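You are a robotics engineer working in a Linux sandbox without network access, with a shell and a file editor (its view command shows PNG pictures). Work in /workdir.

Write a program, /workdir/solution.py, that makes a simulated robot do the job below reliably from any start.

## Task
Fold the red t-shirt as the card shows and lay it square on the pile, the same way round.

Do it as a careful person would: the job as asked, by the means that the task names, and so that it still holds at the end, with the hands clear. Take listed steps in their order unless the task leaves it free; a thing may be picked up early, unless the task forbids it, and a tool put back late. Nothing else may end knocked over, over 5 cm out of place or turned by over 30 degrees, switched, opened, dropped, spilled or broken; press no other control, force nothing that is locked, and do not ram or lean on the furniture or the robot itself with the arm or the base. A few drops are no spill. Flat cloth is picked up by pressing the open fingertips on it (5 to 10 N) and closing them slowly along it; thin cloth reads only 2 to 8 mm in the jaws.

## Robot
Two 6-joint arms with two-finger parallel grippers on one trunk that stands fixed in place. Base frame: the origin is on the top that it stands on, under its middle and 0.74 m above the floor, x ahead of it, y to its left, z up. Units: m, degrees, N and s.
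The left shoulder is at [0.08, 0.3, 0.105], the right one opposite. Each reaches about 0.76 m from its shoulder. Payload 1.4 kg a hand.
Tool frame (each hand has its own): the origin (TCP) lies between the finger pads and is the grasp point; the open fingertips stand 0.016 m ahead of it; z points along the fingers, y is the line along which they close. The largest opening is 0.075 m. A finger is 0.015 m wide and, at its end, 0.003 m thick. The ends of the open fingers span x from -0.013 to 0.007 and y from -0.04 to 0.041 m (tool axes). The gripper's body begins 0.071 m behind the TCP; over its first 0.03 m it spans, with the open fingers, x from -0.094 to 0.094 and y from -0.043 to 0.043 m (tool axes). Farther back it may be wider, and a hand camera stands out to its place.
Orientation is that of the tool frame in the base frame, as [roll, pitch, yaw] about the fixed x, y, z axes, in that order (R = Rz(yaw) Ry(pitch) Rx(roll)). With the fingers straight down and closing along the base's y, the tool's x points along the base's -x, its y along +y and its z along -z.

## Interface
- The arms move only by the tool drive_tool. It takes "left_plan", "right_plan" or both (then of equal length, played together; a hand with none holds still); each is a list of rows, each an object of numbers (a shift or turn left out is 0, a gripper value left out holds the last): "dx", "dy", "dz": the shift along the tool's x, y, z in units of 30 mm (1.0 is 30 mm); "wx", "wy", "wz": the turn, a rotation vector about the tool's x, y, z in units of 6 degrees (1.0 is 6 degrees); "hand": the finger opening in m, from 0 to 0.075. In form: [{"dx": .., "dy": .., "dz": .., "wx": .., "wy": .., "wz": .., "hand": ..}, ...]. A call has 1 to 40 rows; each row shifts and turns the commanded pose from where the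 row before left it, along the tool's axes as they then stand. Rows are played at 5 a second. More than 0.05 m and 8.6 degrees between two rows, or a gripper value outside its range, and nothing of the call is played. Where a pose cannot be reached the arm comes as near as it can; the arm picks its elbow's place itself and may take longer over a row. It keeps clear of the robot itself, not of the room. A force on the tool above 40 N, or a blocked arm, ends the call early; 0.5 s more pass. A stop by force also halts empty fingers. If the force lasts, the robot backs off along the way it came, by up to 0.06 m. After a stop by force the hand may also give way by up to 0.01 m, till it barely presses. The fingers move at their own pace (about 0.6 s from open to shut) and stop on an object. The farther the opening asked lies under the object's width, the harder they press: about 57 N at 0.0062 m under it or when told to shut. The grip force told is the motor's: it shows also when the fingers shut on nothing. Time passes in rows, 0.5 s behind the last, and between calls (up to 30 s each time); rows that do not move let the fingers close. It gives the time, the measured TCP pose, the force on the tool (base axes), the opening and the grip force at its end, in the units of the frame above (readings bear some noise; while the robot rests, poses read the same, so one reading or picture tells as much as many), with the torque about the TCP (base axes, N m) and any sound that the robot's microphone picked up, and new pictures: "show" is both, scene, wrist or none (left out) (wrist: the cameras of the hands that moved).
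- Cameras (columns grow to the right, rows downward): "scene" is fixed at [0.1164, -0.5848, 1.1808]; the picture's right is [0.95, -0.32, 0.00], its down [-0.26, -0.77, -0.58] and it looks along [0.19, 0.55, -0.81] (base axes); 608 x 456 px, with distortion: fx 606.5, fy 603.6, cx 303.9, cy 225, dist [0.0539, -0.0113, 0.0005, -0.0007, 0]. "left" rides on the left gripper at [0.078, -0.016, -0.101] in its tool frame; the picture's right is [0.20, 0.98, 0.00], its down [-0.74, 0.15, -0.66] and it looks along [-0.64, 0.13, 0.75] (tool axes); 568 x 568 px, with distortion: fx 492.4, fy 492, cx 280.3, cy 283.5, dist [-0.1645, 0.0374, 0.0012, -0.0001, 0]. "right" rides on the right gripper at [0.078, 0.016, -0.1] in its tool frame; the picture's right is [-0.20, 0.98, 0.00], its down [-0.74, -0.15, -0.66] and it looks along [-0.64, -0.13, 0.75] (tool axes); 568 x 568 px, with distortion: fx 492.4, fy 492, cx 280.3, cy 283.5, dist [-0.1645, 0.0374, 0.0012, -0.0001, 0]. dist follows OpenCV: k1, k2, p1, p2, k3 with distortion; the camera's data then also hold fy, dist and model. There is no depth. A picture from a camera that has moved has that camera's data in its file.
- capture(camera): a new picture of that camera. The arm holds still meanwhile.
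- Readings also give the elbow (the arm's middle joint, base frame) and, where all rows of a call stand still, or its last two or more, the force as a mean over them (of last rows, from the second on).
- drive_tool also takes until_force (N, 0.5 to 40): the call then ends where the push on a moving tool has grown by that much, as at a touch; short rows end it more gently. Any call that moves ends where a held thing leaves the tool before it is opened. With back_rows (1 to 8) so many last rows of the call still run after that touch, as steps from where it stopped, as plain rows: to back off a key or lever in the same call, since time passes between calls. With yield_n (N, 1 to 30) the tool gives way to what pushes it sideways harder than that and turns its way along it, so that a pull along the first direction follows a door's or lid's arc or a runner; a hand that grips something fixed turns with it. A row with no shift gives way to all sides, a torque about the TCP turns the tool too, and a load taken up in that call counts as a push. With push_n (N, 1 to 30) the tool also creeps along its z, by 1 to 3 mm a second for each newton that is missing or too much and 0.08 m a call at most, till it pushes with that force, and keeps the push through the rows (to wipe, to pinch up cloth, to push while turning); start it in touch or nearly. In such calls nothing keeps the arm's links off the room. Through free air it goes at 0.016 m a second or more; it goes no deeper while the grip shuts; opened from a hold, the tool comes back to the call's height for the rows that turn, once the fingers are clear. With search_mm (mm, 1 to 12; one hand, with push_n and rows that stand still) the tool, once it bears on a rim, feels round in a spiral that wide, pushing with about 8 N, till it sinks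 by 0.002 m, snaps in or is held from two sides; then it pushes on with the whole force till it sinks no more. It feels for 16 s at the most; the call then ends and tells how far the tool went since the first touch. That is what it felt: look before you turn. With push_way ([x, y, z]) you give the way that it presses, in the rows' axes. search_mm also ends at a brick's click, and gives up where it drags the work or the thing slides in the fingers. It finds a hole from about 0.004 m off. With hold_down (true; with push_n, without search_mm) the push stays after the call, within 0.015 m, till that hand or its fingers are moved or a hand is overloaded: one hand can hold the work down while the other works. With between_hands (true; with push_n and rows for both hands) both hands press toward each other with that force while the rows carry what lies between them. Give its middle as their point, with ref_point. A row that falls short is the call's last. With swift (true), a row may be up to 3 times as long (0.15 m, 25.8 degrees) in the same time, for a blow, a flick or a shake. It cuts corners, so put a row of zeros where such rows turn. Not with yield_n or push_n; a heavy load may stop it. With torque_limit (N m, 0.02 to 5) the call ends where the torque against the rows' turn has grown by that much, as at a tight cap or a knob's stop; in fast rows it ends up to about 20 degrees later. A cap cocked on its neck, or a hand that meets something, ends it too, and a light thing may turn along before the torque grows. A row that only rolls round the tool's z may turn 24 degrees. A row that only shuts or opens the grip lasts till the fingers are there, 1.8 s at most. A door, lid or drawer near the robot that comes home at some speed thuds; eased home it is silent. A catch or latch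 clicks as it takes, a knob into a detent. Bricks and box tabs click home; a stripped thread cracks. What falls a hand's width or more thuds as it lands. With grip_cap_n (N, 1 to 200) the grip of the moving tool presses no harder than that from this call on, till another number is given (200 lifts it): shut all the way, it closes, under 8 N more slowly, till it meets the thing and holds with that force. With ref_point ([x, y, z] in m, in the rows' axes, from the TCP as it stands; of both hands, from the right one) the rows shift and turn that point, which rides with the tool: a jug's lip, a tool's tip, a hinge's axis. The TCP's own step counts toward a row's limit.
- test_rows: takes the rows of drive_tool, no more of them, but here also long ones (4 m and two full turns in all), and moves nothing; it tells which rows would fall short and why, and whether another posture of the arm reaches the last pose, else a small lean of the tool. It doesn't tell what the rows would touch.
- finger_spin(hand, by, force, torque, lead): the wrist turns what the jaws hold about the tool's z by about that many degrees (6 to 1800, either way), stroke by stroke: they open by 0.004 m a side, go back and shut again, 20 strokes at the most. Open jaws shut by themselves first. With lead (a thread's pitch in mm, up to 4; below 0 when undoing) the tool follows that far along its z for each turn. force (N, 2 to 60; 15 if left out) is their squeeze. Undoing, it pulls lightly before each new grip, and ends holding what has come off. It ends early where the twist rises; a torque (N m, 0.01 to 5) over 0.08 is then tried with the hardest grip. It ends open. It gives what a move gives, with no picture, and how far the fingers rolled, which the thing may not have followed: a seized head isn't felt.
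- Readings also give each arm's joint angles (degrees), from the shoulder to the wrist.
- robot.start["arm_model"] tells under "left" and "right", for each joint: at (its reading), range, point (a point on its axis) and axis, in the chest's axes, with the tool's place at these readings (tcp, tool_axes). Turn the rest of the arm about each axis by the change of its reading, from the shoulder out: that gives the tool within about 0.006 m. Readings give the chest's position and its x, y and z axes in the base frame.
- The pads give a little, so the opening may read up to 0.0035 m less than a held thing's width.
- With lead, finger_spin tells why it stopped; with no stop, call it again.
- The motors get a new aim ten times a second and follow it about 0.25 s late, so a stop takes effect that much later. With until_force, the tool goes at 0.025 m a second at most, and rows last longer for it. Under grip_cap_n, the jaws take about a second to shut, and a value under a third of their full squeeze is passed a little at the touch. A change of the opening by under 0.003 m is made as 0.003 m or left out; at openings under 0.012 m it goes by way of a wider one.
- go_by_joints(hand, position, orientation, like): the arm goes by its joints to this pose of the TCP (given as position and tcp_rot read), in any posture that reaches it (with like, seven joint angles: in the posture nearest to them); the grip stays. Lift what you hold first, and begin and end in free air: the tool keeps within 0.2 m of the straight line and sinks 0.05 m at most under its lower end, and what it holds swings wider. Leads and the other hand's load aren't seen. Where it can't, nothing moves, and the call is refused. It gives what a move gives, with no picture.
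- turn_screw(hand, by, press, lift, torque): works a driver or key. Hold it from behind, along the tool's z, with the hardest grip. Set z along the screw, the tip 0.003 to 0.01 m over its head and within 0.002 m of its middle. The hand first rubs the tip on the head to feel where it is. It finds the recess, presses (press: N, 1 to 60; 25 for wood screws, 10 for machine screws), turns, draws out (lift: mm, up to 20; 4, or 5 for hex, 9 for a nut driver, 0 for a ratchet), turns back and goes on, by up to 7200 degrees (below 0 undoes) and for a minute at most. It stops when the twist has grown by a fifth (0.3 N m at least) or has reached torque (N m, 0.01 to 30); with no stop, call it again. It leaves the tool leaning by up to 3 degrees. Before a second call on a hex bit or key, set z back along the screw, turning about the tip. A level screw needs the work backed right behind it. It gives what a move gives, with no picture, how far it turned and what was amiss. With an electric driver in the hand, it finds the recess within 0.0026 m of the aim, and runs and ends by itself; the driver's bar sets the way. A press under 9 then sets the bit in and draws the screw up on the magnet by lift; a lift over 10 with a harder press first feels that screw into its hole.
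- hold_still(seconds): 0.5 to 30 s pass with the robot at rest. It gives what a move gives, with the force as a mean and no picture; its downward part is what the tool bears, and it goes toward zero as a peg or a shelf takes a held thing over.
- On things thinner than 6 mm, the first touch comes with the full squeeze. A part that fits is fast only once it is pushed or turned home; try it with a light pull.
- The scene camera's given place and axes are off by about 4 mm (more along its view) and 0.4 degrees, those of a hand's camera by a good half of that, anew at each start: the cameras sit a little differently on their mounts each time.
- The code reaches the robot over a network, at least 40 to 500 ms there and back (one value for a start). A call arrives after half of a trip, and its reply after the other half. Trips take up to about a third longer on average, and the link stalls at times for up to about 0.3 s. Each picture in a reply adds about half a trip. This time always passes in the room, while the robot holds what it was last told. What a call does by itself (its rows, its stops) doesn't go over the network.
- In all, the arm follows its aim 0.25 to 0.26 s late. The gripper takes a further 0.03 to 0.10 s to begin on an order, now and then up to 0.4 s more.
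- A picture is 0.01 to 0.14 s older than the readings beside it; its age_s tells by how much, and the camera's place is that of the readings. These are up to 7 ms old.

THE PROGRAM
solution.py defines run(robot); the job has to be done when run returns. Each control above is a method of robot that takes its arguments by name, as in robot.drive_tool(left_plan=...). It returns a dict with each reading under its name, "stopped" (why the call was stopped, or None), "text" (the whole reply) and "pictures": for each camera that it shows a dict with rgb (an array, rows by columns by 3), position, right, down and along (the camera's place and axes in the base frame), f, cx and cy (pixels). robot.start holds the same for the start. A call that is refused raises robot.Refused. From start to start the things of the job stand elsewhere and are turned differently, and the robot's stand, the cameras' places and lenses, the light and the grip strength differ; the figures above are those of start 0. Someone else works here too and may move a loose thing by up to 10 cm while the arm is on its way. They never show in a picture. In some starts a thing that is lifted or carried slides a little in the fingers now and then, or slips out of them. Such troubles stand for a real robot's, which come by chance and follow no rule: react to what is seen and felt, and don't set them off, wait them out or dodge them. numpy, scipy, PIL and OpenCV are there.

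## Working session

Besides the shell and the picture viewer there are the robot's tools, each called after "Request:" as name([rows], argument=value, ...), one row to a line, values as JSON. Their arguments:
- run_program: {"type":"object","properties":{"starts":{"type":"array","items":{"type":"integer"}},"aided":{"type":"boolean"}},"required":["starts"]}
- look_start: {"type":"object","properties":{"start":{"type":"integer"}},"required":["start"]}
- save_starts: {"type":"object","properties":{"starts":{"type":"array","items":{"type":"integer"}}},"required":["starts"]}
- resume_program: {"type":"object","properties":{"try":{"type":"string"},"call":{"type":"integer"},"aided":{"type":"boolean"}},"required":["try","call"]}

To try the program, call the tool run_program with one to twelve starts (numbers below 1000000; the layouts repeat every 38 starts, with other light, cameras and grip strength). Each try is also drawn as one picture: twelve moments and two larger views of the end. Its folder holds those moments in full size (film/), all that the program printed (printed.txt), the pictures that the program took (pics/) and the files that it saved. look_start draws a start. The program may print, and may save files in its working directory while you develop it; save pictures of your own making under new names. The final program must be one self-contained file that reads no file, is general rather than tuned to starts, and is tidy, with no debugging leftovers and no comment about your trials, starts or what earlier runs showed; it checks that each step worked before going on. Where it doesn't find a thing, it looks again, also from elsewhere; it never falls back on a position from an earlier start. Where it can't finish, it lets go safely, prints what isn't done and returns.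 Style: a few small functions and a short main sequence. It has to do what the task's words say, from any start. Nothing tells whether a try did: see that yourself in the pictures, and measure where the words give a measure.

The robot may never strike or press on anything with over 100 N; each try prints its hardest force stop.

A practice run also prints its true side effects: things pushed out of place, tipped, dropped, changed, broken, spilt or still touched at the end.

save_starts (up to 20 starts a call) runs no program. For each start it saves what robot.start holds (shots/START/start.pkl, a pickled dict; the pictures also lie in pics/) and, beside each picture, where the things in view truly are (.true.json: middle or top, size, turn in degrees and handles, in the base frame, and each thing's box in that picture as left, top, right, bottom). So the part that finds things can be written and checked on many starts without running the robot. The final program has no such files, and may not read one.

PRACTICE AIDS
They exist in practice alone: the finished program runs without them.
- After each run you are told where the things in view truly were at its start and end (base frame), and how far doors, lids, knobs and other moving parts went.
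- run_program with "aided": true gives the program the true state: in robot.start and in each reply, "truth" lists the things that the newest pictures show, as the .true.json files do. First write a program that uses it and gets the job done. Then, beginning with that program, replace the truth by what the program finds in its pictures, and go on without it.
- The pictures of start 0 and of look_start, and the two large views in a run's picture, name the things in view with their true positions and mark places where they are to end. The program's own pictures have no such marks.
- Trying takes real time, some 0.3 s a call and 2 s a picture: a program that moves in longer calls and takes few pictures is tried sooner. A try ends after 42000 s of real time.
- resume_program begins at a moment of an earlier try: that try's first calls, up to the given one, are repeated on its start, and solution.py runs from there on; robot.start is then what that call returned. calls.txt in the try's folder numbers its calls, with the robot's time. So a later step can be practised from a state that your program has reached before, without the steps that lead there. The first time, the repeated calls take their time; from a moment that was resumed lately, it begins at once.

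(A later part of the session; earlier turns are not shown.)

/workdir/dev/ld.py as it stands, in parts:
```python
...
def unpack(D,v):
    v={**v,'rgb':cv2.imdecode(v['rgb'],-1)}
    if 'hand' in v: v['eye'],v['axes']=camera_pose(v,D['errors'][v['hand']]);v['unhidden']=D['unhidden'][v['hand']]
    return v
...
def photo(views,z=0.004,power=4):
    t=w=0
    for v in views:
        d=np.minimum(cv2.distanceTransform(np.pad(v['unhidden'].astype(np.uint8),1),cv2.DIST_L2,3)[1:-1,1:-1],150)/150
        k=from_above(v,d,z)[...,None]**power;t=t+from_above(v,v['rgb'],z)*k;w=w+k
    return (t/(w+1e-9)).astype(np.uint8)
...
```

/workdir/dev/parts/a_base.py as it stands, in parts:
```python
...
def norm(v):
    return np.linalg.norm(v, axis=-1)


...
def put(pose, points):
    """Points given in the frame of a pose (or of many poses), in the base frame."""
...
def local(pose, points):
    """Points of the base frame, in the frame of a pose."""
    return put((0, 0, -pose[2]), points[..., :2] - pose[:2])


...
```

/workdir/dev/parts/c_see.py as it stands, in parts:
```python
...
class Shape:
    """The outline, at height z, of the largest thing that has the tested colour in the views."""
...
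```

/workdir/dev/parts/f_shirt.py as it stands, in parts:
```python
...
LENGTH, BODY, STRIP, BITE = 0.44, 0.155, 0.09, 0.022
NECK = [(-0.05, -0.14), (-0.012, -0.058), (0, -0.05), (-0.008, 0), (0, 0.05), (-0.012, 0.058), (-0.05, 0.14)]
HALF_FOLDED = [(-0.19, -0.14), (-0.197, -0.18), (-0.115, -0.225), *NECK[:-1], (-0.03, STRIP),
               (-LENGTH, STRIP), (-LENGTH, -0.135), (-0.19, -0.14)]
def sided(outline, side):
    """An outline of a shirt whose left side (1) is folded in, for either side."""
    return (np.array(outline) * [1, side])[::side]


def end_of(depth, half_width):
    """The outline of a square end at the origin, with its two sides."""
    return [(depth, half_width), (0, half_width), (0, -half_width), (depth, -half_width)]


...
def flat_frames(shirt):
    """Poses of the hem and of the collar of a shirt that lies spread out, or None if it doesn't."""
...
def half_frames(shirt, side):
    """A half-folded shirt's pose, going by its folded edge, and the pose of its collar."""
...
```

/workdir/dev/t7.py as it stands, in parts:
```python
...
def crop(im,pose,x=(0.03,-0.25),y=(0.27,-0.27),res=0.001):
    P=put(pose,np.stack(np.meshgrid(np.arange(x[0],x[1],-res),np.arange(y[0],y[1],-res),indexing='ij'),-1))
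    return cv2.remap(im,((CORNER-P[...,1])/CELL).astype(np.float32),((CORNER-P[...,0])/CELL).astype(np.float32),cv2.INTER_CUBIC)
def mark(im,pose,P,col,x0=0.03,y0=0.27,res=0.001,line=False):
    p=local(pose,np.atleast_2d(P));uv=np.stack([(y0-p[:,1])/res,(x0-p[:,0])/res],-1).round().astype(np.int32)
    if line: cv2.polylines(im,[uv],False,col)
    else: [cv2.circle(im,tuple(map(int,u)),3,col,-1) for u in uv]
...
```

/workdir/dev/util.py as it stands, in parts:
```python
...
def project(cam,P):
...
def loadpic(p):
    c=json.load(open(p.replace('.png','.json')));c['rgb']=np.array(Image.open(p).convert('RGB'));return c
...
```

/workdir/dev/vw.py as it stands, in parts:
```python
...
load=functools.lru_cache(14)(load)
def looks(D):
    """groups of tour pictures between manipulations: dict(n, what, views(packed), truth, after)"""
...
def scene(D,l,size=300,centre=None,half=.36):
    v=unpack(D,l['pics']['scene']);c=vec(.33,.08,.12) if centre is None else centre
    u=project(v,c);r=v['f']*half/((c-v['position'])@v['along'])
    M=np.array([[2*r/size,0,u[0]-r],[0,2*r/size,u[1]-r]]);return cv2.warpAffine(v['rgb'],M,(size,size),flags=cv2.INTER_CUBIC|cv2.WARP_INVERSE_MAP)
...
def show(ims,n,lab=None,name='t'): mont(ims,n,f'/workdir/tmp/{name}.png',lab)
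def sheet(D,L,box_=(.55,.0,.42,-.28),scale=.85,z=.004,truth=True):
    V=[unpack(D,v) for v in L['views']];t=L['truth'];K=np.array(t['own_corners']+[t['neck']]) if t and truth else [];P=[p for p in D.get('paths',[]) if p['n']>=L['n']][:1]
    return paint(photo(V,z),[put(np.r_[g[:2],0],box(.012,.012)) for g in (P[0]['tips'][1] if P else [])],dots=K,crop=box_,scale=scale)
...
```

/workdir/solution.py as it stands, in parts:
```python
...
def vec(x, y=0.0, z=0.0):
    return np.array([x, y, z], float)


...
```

```bash
cd /workdir/runs; for r in 016 017 018 019 020 021; do echo "== $r: $(head -c 200 ${r}_start18/printed.txt | head -1)"; awk '/^def run/{f=1} f' ${r}_start18/solution.py | tail -n +2 | grep -vE "^\s*(try|finally|except)" | cut -c1-170 | head -16; done 2>&1 | head -90
```

```text
== 016: resumed at park 312.9 312.9
    A=resume(robot,'014_start18');n=18;room=troom.true_room(n);b=troom.LY[n]['folded blue t-shirt'];pile=np.r_[b['centre'][:2],b['yaw']+90]
    seen=silhouette(sv.groups('014_start18')[-1],0.01);g=np.array([0.282,0.181,67.8]);t=np.array([.36,.1,150])
    roll(A,room,seen,g,t,0,1);seen=look(A,room,'left',t,0.012);g=packet(seen,t)
    carry(A,room,seen,g,pile);packet(look(A,room,'left',pile,0.054),pile)
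== 017: resumed at park 312.9 312.9
    A=resume(robot,'014_start18');n=18;room=troom.true_room(n);b=troom.LY[n]['folded blue t-shirt'];pile=np.r_[b['centre'][:2],b['yaw']-90]
    seen=silhouette(sv.groups('014_start18')[-1],0.01);g=np.array([0.282,0.181,67.8])
    carry(A,room,seen,g,pile,x=0.0);packet(look(A,room,'left',pile,0.054),pile)
== 018: resumed at park 312.9 312.9
    A=resume(robot,'014_start18');n=18;room=troom.true_room(n);b=troom.LY[n]['folded blue t-shirt'];pile=np.r_[b['centre'][:2],b['yaw']+90]
    g=np.array([0.282,0.181,67.8]);t=shifted(pile,0,.23)
    steer(A,room,'left',g,t,(0,-.02),90);seen=look(A,room,'left',t,0.012);g=packet(seen,t)
    climb(A,room,'left',seen,g,pile);packet(look(A,room,'left',pile,0.054),pile)
== 019: resumed at park 312.9 312.9
    A=resume(robot,'014_start18');n=18;room=troom.true_room(n);b=troom.LY[n]['folded blue t-shirt'];pile=np.r_[b['centre'][:2],b['yaw']+90]
    seen=silhouette(sv.groups('014_start18')[-1],0.01);g=np.array([0.282,0.181,67.8]);t=np.array([.36,.08,80])
    flip_side(A,room,seen,g,t);seen=look(A,room,'left',t,0.012);g=packet(seen,t);t=shifted(pile,0,.22)
    steer(A,room,'left',g,t,(0,-.02),90);seen=look(A,room,'left',t,0.012);g=packet(seen,t)
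    climb(A,room,'left',seen,g,pile);packet(look(A,room,'left',pile,0.054),pile)
== 020: resumed at park 312.9 312.9
    A=resume(robot,'014_start18');room,pile=setup(18)
    seen=silhouette(sv.groups('014_start18')[-1],0.01);g=np.array([0.282,0.181,67.8])
    by_fold(A,room,'left',seen,g,pile,0);packet(look(A,room,'left',pile,0.054),pile)
== 021: resumed at park 312.9 312.9
    A=resume(robot,'014_start18');room,pile=setup(18)
    g=np.array([0.282,0.181,67.8]);t=np.array([.31,.1,160])
    steer(A,room,'left',g,t,(0,0),90);seen=look(A,room,'left',t,0.012);g=packet(seen,t);t=np.array([.39,.1,0])
    flip_end(A,room,seen,g,t);seen=look(A,room,'left',t,0.012);g=packet(seen,t);t=shifted(pile,0,.22)
    steer(A,room,'left',g,t,(0,0),90);seen=look(A,room,'left',t,0.012);g=packet(seen,t)
    climb(A,room,'left',seen,g,pile);packet(look(A,room,'left',pile,0.054),pile)
```

```bash
cd /workdir/dev; awk '/^def by_fold/{f=1} /^def (run|setup)/{f=0} f' ../runs/020_start18/solution.py | cut -c1-230 | head -16; python3 - <<'E'
from vw import *
from util import loadpic
ims=[];lab=[]
for r,k in ((17,5),(20,10),(21,5)):
    F=sorted(glob.glob(f'/workdir/runs/{r:03d}_start18/pics/*_scene.png'))[-k:]
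    for f in F:
        v=loadpic(f);c=vec(.47,.3,.09);u=project(v,c);q=v['f']*.22/((c-v['position'])@v['along']);M=np.array([[q/130,0,u[0]-q],[0,q/130,u[1]-q]])
        ims.append(cv2.warpAffine(v['rgb'],M,(260,260),flags=cv2.INTER_CUBIC|cv2.WARP_INVERSE_MAP));lab.append('%d %s'%(r,f[-13:-10]))
show(ims,5,lab)
E
```

```text
(no output)
```

View /workdir/tmp/t.png

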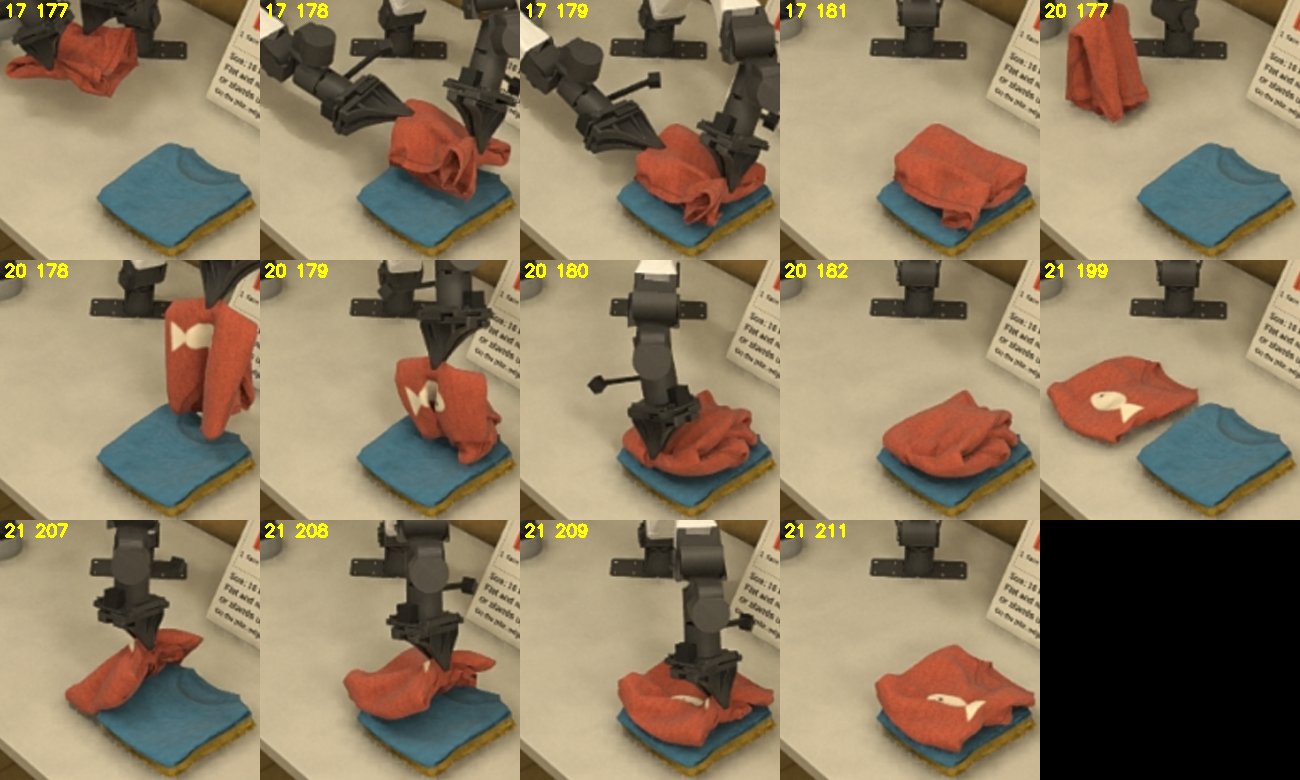

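```bash
cd /workdir/dev; for r in 018 019; do grep -A14 "^def climb" ../runs/${r}_start18/solution.py | cut -c1-260 | grep -vE "^\s*$" | head -9; grep -E "climb" ../runs/${r}_start18/moves.txt | cut -c1-130; done; python3 - <<'E'
from vw import *
from util import loadpic
ims=[];lab=[]
for r,k in ((18,5),(19,5)):
    F=sorted(glob.glob(f'/workdir/runs/{r:03d}_start18/pics/*_scene.png'))[-k:]
    for f in F:
        v=loadpic(f);c=vec(.51,.33,.06);u=project(v,c);q=v['f']*.19/((c-v['position'])@v['along']);M=np.array([[q/130,0,u[0]-q],[0,q/130,u[1]-q]])
        ims.append(cv2.warpAffine(v['rgb'],M,(260,260),flags=cv2.INTER_CUBIC|cv2.WARP_INVERSE_MAP));lab.append('%d %s'%(r,f[-13:-10]))
    D=pickle.load(open(f'/workdir/runs/{r:03d}_start18/log.pkl','rb'));Lg=D['log'] if isinstance(D,dict) else D
    print([(t['name'][:12],t['centre'],t.get('yaw'),t.get('top_z')) for t in [l for l in Lg if l.get('truth')][-1]['truth']])
show(ims,5,lab)
E
```

```text
26 climb   t=376.1 real=28 rows=6 l[540, 375, 150] e[-4, 0, -5] F[-5, -1, -3] o0.0077Traceback (most recent call last):
  File "<stdin>", line 10, in <module>
AttributeError: 'tuple' object has no attribute 'get'
```

View /workdir/tmp/t.png

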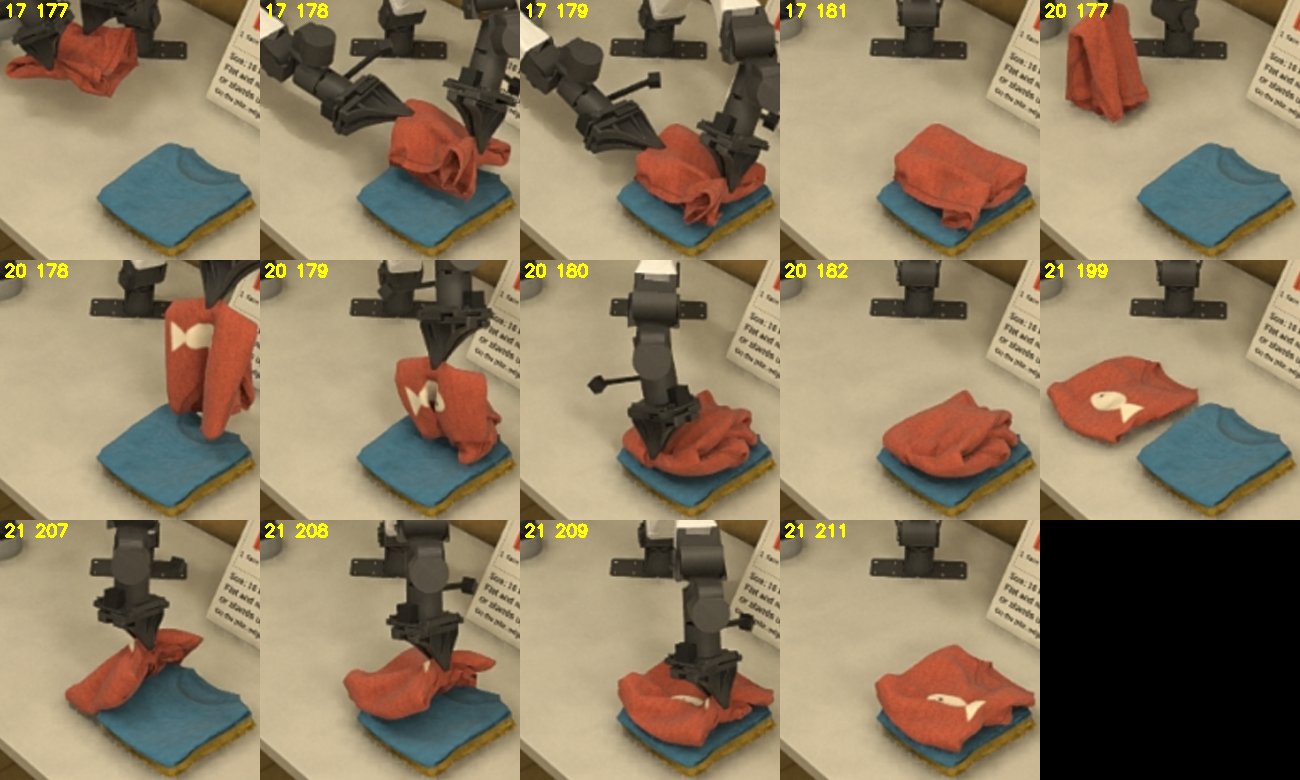

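```bash
cd /workdir/dev; for r in 018 019 021; do grep -h -A7 "def climb" ../runs/${r}_start18/solution.py job.py | cut -c1-250 | head -0; tail -14 ../runs/${r}_start18/moves.txt | grep -vE "look|park" | cut -c1-110; echo; done; python3 - <<'E'
from vw import *
from util import loadpic
ims=[];lab=[]
for r,k in ((18,5),(19,5)):
    F=sorted(glob.glob(f'/workdir/runs/{r:03d}_start18/pics/*_scene.png'))[-k:]
    for f in F:
        v=loadpic(f);c=vec(.51,.33,.06);u=project(v,c);q=v['f']*.19/((c-v['position'])@v['along']);M=np.array([[q/130,0,u[0]-q],[0,q/130,u[1]-q]])
        ims.append(cv2.warpAffine(v['rgb'],M,(260,260),flags=cv2.INTER_CUBIC|cv2.WARP_INVERSE_MAP));lab.append('%d %s'%(r,f[-13:-10]))
    D=pickle.load(open(f'/workdir/runs/{r:03d}_start18/log.pkl','rb'));Lg=D['log'] if isinstance(D,dict) else D
    T=[x['truth'] for l in Lg for x in l if isinstance(x,dict) and x.get('truth')]
    if T: print([(t['name'][:12],t['centre'],t.get('yaw'),t.get('top_z')) for t in T[-1]])
show(ims,5,lab)
E
```

```text
7 view    t=326.4 real=1 rows=3S l[300, 168, 251] e[2, -1, -2] F[0, 0, 0] o0.0749
8 view    t=328.5 real=2 rows=6S l[307, 327, 221] e[-2, 0, 3] F[3, -2, 0] o0.0749
10 hover   t=333.5 real=2 rows=6S l[424, 258, 81] e[1, 2, 1] F[1, 0, 0] o0.0459
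11 down    t=335.2 real=10 rows=5 l[424, 258, 1] e[1, 1, 6] F[4, 0, 14] o0.0458
12 close   t=337.0 real=21 rows=3 l[424, 258, 21] e[-5, -3, -4] F[0, -1, -3] o0.0055
13 lift    t=340.1 real=38 rows=12 l[507, 337, 110] e[-3, 2, -4] F[-2, 0, -1] o0.0055
14 drag    t=343.3 real=47 rows=12 l[586, 428, 56] e[-4, -1, 1] F[-5, -2, 0] o0.0055
15 let go  t=346.1 real=32 rows=5 l[586, 428, 156] e[-1, 5, -2] F[-3, -2, -3] o0.0245
17 view    t=351.3 real=2 rows=9S l[457, 390, 297] e[1, 2, -4] F[-4, -2, -3] o0.075
18 view    t=352.4 real=1 rows=2S l[480, 301, 293] e[3, 1, 0] F[-1, 0, -1] o0.075
19 view    t=354.1 real=2 rows=5S l[411, 456, 259] e[0, 4, 2] F[2, 3, 2] o0.075

20 view    t=362.1 real=2 rows=5S l[313, 334, 221] e[-2, 1, 2] F[0, 1, 2] o0.0747
22 hover   t=367.3 real=2 rows=7 l[465, 283, 81] e[-4, 1, -3] F[-3, 0, -1] o0.0457
23 down    t=369.0 real=10 rows=5 l[465, 283, 1] e[-1, -1, 5] F[6, -1, 14] o0.0457
24 close   t=370.8 real=24 rows=3 l[465, 283, 21] e[-4, -4, -1] F[-4, 1, -2] o0.0078
25 lift    t=374.1 real=39 rows=13 l[488, 315, 150] e[-3, 0, -3] F[2, 0, 0] o0.0078
26 climb   t=376.1 real=28 rows=6 l[540, 375, 150] e[-4, 0, -5] F[-5, -1, -3] o0.0077
27 lay     t=378.7 real=40 rows=9 l[586, 428, 62] e[-5, 1, -1] F[-2, -1, 1] o0.0077
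28 let go  t=380.7 real=20 rows=5S l[586, 428, 162] e[0, 4, 5] F[5, 1, 1] o0.0247
30 view    t=385.7 real=2 rows=9S l[457, 390, 297] e[2, 2, -3] F[-3, -3, -5] o0.0745
31 view    t=386.8 real=1 rows=2S l[480, 301, 293] e[1, 3, -5] F[-4, -1, -4] o0.0745
32 view    t=388.6 real=2 rows=5S l[411, 456, 259] e[-4, 3, 5] F[0, -1, 1] o0.0745

29 view    t=380.1 real=2 rows=5S l[313, 334, 221] e[2, 1, 2] F[1, 1, 2] o0.075
31 hover   t=385.0 real=2 rows=6S l[436, 261, 81] e[0, 1, 0] F[-5, 1, -2] o0.06
32 down    t=386.8 real=9 rows=5 l[436, 261, 1] e[-1, -3, 8] F[1, 1, 14] o0.0599
33 close   t=389.1 real=34 rows=3 l[436, 261, 21] e[-7, -5, -1] F[1, -1, -1] o0.0062
34 lift    t=392.0 real=35 rows=11 l[501, 330, 120] e[-1, 0, -3] F[0, 0, 0] o0.006
35 climb   t=394.0 real=30 rows=6 l[553, 390, 120] e[-4, 0, -5] F[-6, -1, -2] o0.006
36 lay     t=396.0 real=32 rows=6 l[583, 424, 64] e[-2, -1, 2] F[1, -1, 2] o0.0059
37 let go  t=398.2 real=46 rows=5S l[583, 424, 164] e[0, 2, -2] F[-3, 0, -2] o0.0249
39 view    t=403.0 real=2 rows=9S l[457, 390, 297] e[0, 2, -3] F[-3, -4, -4] o0.075
40 view    t=404.1 real=1 rows=2S l[480, 301, 293] e[1, 1, -1] F[-2, 0, 0] o0.075
41 view    t=405.8 real=2 rows=5S l[411, 456, 259] e[0, 3, 4] F[3, 2, 1] o0.075

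[('red t-shirt', [0.536, 0.361, 0.043], None, 0.085), ('folding card', [0.31, 0.651, 0.133], 46.0, None), ('folded yello', [0.556, 0.411, 0.01], 46.0, None), ('folded blue ', [0.577, 0.417, 0.031], 49.0, None)]
[('red t-shirt', [0.509, 0.328, 0.043], None, 0.087), ('folded blue ', [0.54, 0.375, 0.031], 49.0, None), ('folding card', [0.31, 0.651, 0.133], 46.0, None), ('folded yello', [0.534, 0.389, 0.01], 46.0, None)]
```

View /workdir/tmp/t.png

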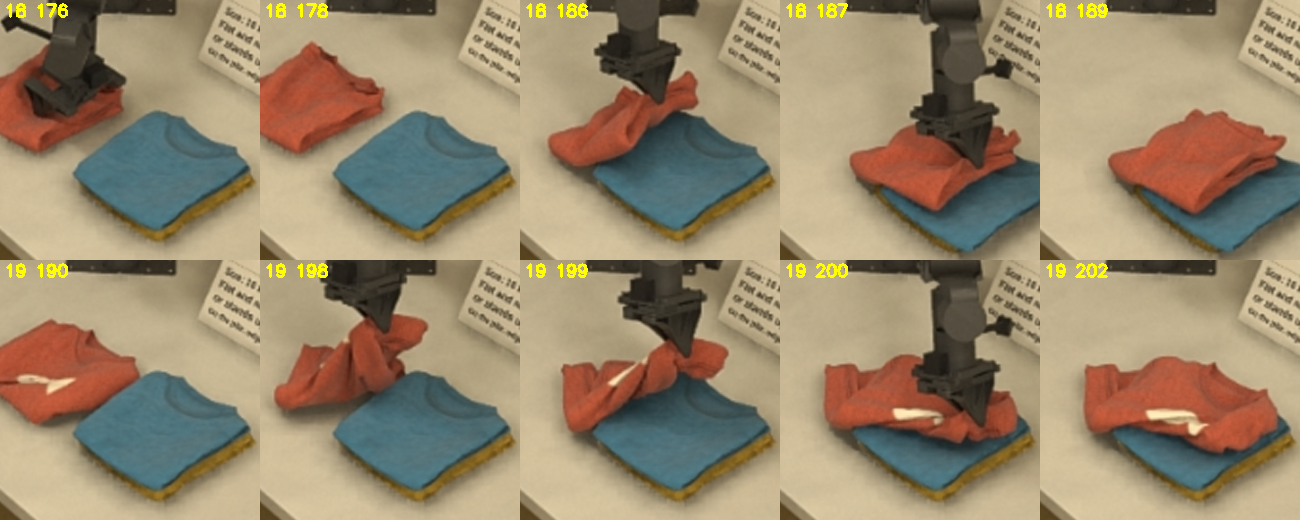

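```bash
cd /workdir/dev; python3 - <<'E'
from vw import *
ims=[];lab=[]
for s,ks,b in ((87,[2,3,4,5],(.6,.02,.34,-.36)),(110,[3,4,5,6],(.6,.02,.34,-.36)),(107,[4,5,8,9],(.6,.02,.42,-.28)),(88,[2],(.6,.02,.42,-.28))):
    D=load(f'023_start{s}');L=looks(D)
    for i in ks: ims.append(sheet(D,L[i],b));lab.append('%d %d %s'%(s,i,L[i]['after']))
show(ims[:12],4,lab)
E
grep -E "strip_place" ../runs/023_start{87,110,107,88}/notes.txt | cut -c14-100; grep -E "^#.* pinch<hang_and_lay<lay_over" -B1 ../runs/023_start107/notes.txt | cut -c1-170 | sed 's/, /,/g' | sed -n 4,8p
```

```text
tart87/notes.txt:    strip_place<explore 9.209 [0.325, 0.255, 75.0]
tart87/notes.txt:    strip_place<explore 7.888 [0.355, -0.24, -67.5]
tart110/notes.txt:    strip_place<explore 8.911 [0.34, 0.24, 75.0]
tart110/notes.txt:    strip_place<explore 7.741 [0.355, -0.24, -67.5]
tart107/notes.txt:    strip_place<explore 25.005 [0.325, 0.255, 67.5]
tart107/notes.txt:    strip_place<explore 51.569 [0.415, -0.15, -52.5]
tart88/notes.txt:    strip_place<explore 23.556 [0.325, 0.27, 67.5]
tart88/notes.txt:    strip_place<explore 64.325 [0.355, -0.18, -60.0]
#160 press_on<pinch<hang_and_lay t=416 real=8 rows=5 l[402,158,10] e[0,-4,10] F[0,-1,13] o0.0357 r[228,-134,3] e[0,0,3] F[0,-2,16] o0.0360
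#161 pinch<hang_and_lay<lay_over t=418 real=26 rows=3 l[400,158,16] e[-3,-3,-4] F[-1,-1,-3] o0.0000 r[229,-133,19] e[1,1,-1] F[1,0,-1] o0.0021
--
#175 press_on<pinch<hang_and_lay t=454 real=7 rows=5 l[404,160,14] e[1,-1,14] F[0,0,16] o0.0357 r[225,-133,3] e[1,0,3] F[-2,-2,16] o0.0360
#176 pinch<hang_and_lay<lay_over t=456 real=23 rows=3 l[401,157,18] e[-2,-4,-2] F[0,0,-2] o0.0000 r[226,-129,19] e[2,4,-1] F[0,0,-2] o0.0024
```

View /workdir/tmp/t.png

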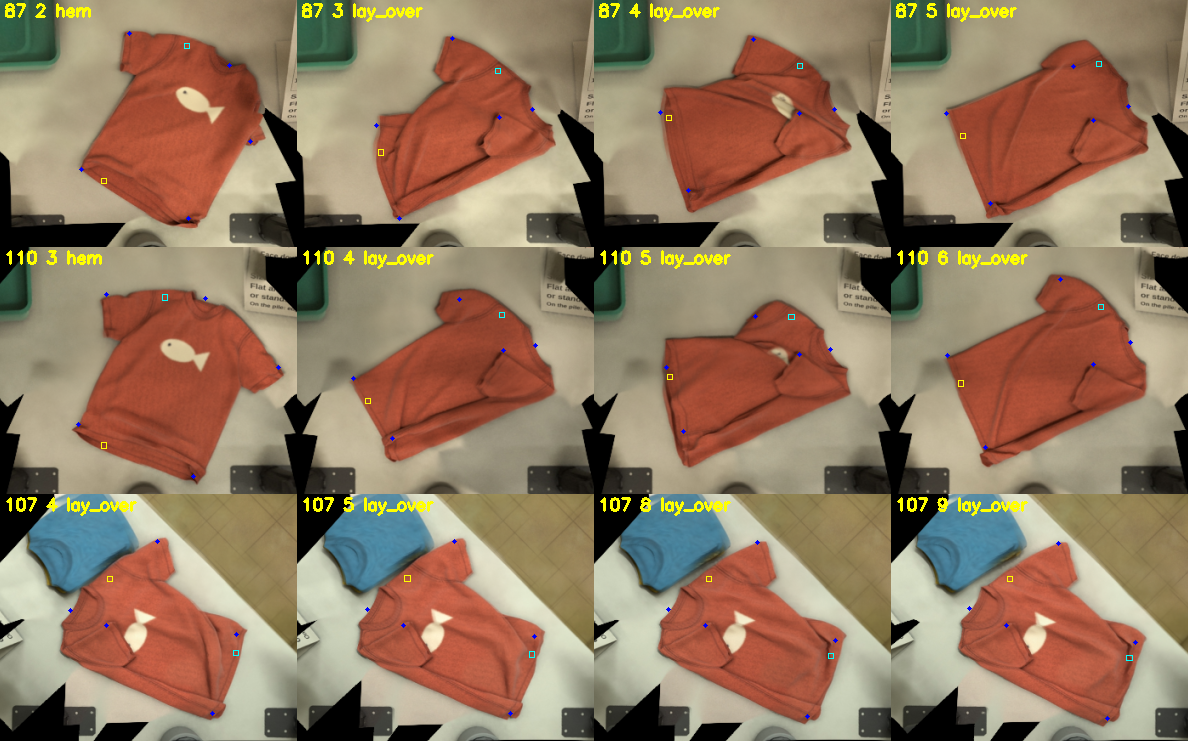

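```bash
cd /workdir/dev; python3 - <<'E'
from vw import *
ims=[];lab=[]
for s,k in ((83,1),(96,1),(110,0),(110,1)):
    D=load(f'023_start{s}');S=[l for l in D['log'] if 'scene' in l['pics'] and l['names'][0] in('carry','pinch') and 'lay_over' in l['names']][5*k:5*k+5]
    for l in S[1:]: ims.append(scene(D,l,300,vec(.4,.05 if s<100 else -.02,.16),.33));lab.append('%d %d'%(s,l['n']))
show(ims,4,lab)
E
grep -E "path pinch" ../runs/023_start{83,110}/notes.txt | cut -c18-120 | sed 's/, /,/g'
```

```text
83/notes.txt:    path pinch [0,1,0,1,1,0,0,0,1,2,2,0] spins [-15,195] cpu 40 rss 505
83/notes.txt:    path pinch [0,1,0,1,1,1,0,0,1,0,1,2,0] spins [15,180] cpu 49 rss 505
83/notes.txt:    path pinch [0,1,0,1,1,0,0,0,1,2,3,0] spins [-15,-15] cpu 50 rss 505
83/notes.txt:    path pinch [0,0,0,1,1,0,0,0,1,2,3,0] spins [-15,-15] cpu 51 rss 505
83/notes.txt:    path pinch [0,0,0,0,0,0,0,0,0,0] spins [0,180] cpu 53 rss 505
83/notes.txt:    path pinch [1,12,1,0,0,0,2,2,3,0] spins [195,180] cpu 54 rss 505
110/notes.txt:    path pinch [0,1,0,1,1,0,0,0,0,0,0,0] spins [150,180] cpu 38 rss 287
110/notes.txt:    path pinch [0,1,0,1,1,1,0,0,0,1,1,2,0] spins [165,165] cpu 47 rss 318
110/notes.txt:    path pinch [0,0,0,1,1,1,0,0,1,0,1,1,0] spins [165,195] cpu 54 rss 318
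110/notes.txt:    path pinch [0,0,0,1,1,1,0,0,0,0,1,0] spins [195,0] cpu 55 rss 318
110/notes.txt:    path pinch [0,0,0,1,1,0,0,0,0,0,0,0] spins [-15,0] cpu 56 rss 318
110/notes.txt:    path pinch [0,0,0,1,1,0,0,0,0,0,0,0] spins [-15,-15] cpu 58 rss 318
110/notes.txt:    path pinch [0,1,0,1,1,0,0,0,0,0,0,0] spins [-15,0] cpu 59 rss 318
110/notes.txt:    path pinch [0,0,0,1,1,1,0,0,0,0,0,0] spins [-15,0] cpu 60 rss 318
110/notes.txt:    path pinch [0,1,0,1,1,0,0,0,0,0,0,0] spins [-15,0] cpu 62 rss 318
110/notes.txt:    path pinch [0,0,0,1,1,0,0,0,0,0,0,0] spins [-15,0] cpu 63 rss 318
```

View /workdir/tmp/t.png

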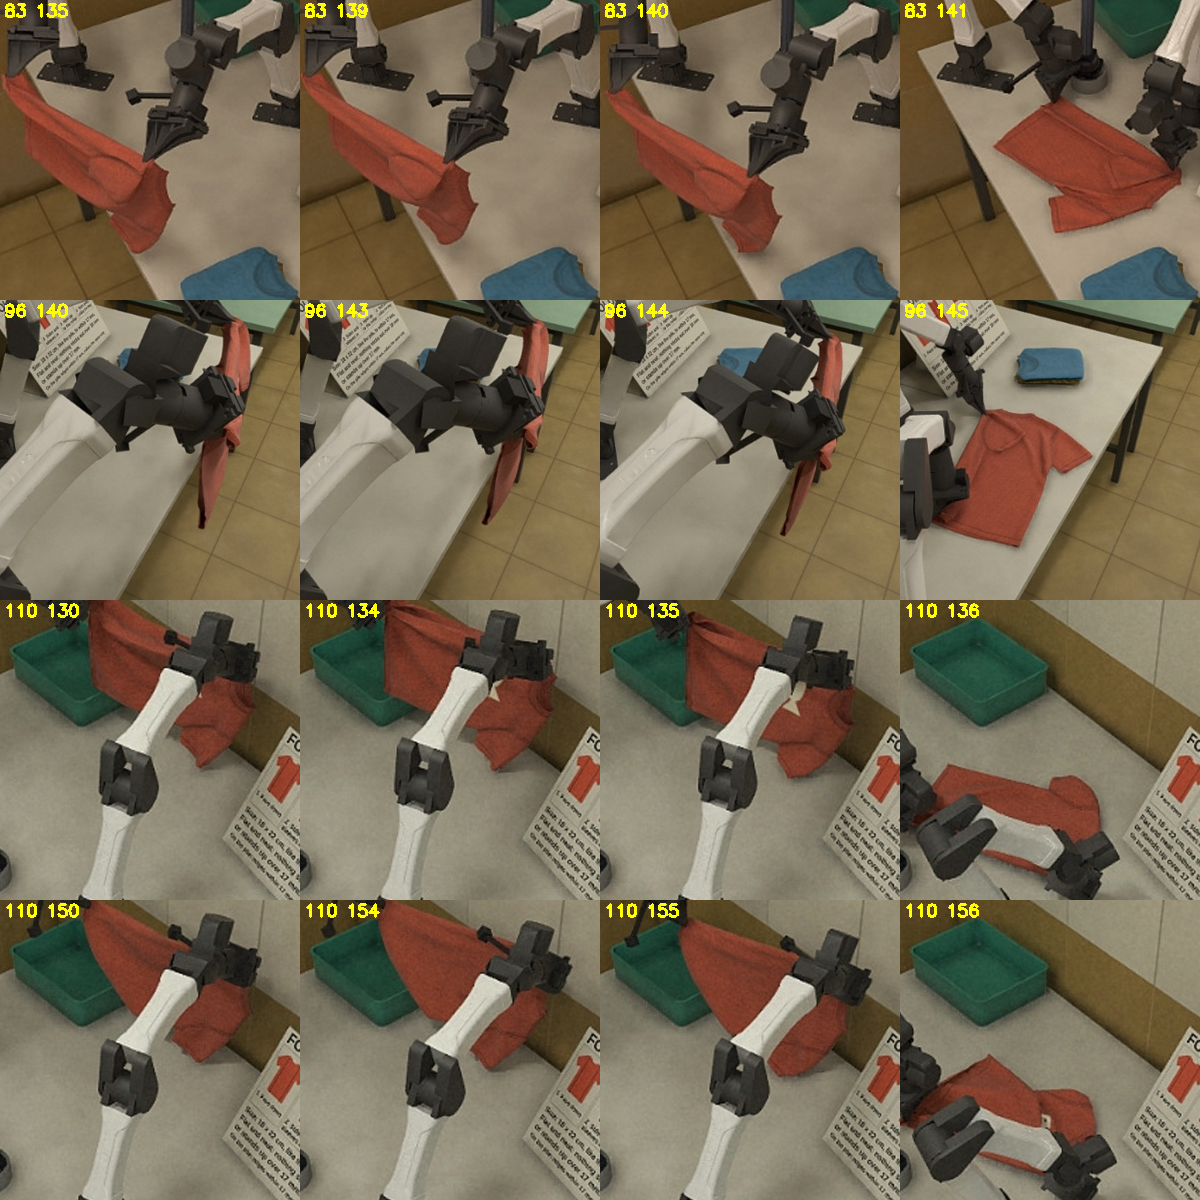

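```bash
cd /workdir/dev; cat > t11.py <<'E'
from vw import *
ims=[];lab=[]
for a in sys.argv[2:]:
    s,i,side=map(int,a.split(','));D=load(f'{int(sys.argv[1]):03d}_start{s}');L=looks(D)[i];V=[unpack(D,v) for v in L['views']];S=Shape(V,is_red,.004,.1);t=L['truth'];K=np.array(t['own_corners']+[t['neck']])
    g,c=half_frames(S,side);y=(.12,-.27) if side>0 else (.27,-.12);im=crop(photo(V),g,(.03,-.47),y,.0013);m=lambda P,c,**k:mark(im,g,P,c,.03,y[0],.0013,**k)
    m(put(g,sided(HALF_FOLDED,side)),(255,255,0),line=True);m(put(c,NECK),(0,255,255),line=True);m(K,(0,0,255))
    for p in [p for p in D['paths'] if p['n']>=L['n']][:1]: m(p['tips'][1],(0,255,0))
    for p in [p for p in D['paths'] if p['n']<L['n']][-1:]: m(p['tips'][-3],(255,255,255))
    ims.append(im[:,::side]);lab.append('%d/%d off %d true %d'%(s,i,-side*local(g,c)[1]*1e3,-side*local(g,K[4])[1]*1e3))
show(ims,4,lab)
E
python3 t11.py 23 83,3,1 83,4,1 96,4,1 94,6,1 110,4,-1 110,6,-1 87,3,-1 87,5,-1 79,3,1 79,4,1 107,4,1 110,5,-1
```

```text
(no output)
```

View /workdir/tmp/t.png

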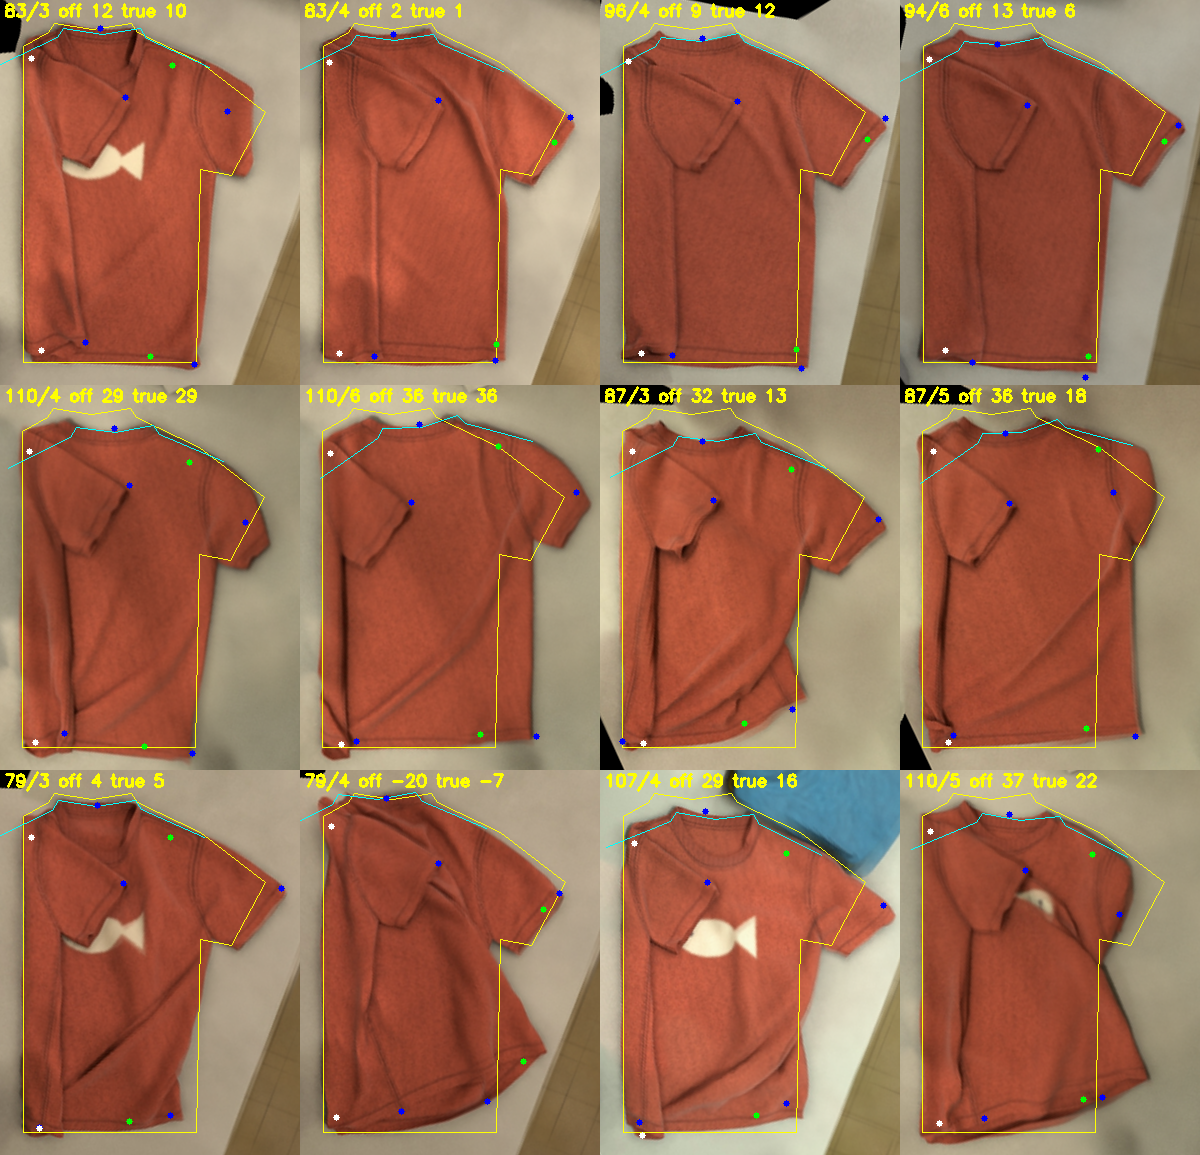

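```bash
cd /workdir/dev; cat > t12.py <<'E'
from vw import *
ims=[];lab=[]
for a in sys.argv[2:]:
    s,i,side=map(int,a.split(','));D=load(f'{int(sys.argv[1]):03d}_start{s}');L=looks(D)[i];V=[unpack(D,v) for v in L['views']];S=Shape(V,is_red,.004,.1);t=L['truth'];K=np.array(t['own_corners']+[t['neck']])
    g,c=flat_frames(S);im=crop(photo(V),g,(.45,-.04),(.21,-.21),.0014);m=lambda P,c,**k:mark(im,g,P,c,.45,.21,.0014,**k)
    m(put(g,end_of(.17,BODY)),(255,255,0),line=True);m(put(c,NECK),(0,255,255),line=True);m(K,(0,0,255))
    for p in [p for p in D['paths'] if p['n']>=L['n']][:1]: m(p['tips'][1],(0,255,0))
    for p in [p for p in D['paths'] if p['n']<L['n']][-1:]: m(p['tips'][-3],(255,255,255))
    ims.append(im[:,::side]);lab.append('%d/%d L%d w%d'%(s,i,local(g,K[4])[0]*1e3,norm(K[0]-K[1])*1e3))
show(ims,4,lab)
E
python3 t12.py 23 83,2,1 94,4,1 96,2,1 88,2,1 79,2,1 107,3,1 87,2,-1 110,3,-1
```

```text
(no output)
```

View /workdir/tmp/t.png

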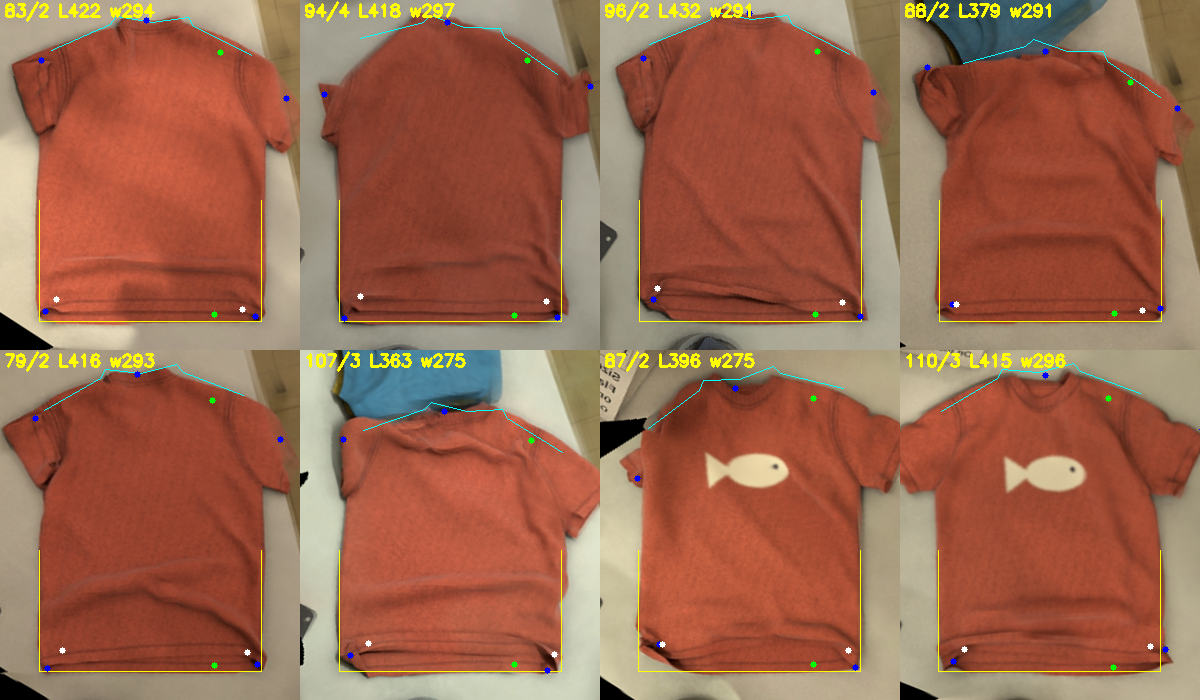

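```bash
cd /workdir/dev; python3 - <<'E'
from vw import *
ims=[];lab=[]
for s in (83,94,79,107,87,110):
    D=load(f'023_start{s}');S=[l for l in D['log'] if 'scene' in l['pics'] and l['names'][0] in('carry','pinch') and 'lay_over' in l['names']][:5];h='left' if s in(87,110) else 'right'
    for l in (S[0],S[2],S[4]): c=l['tips'][h][0];ims.append(scene(D,l,200,c-[0,0,.07*(c[2]>.1)],.08 if c[2]<.1 else .17));lab.append('%d %d'%(s,l['n']))
show(ims,6,lab)
E
for n in 83 94 96 79 107 87 110 88; do echo -n "$n: "; grep -E "^#[0-9]+ pinch<hang_and_lay<lay_over" ../runs/023_start$n/notes.txt | grep -oE "o0\.[0-9]+" | sed 's/o0.00//' | paste - - | tr '\t\n' '/ '; echo; done
```

```text
83: 29/27 36/25 
94: 34/22 38/32 
96: 36/21 25/27 
79: 29/22 32/18 
107: 36/21 00/21 00/24 00/24 00/24 00/27 30/27 
87: 20/30 20/30 23/30 30/33 30/30 33/26 30/30 
110: 18/32 21/30 18/39 23/28 21/32 25/30 30/32 
88: 22/28 
```

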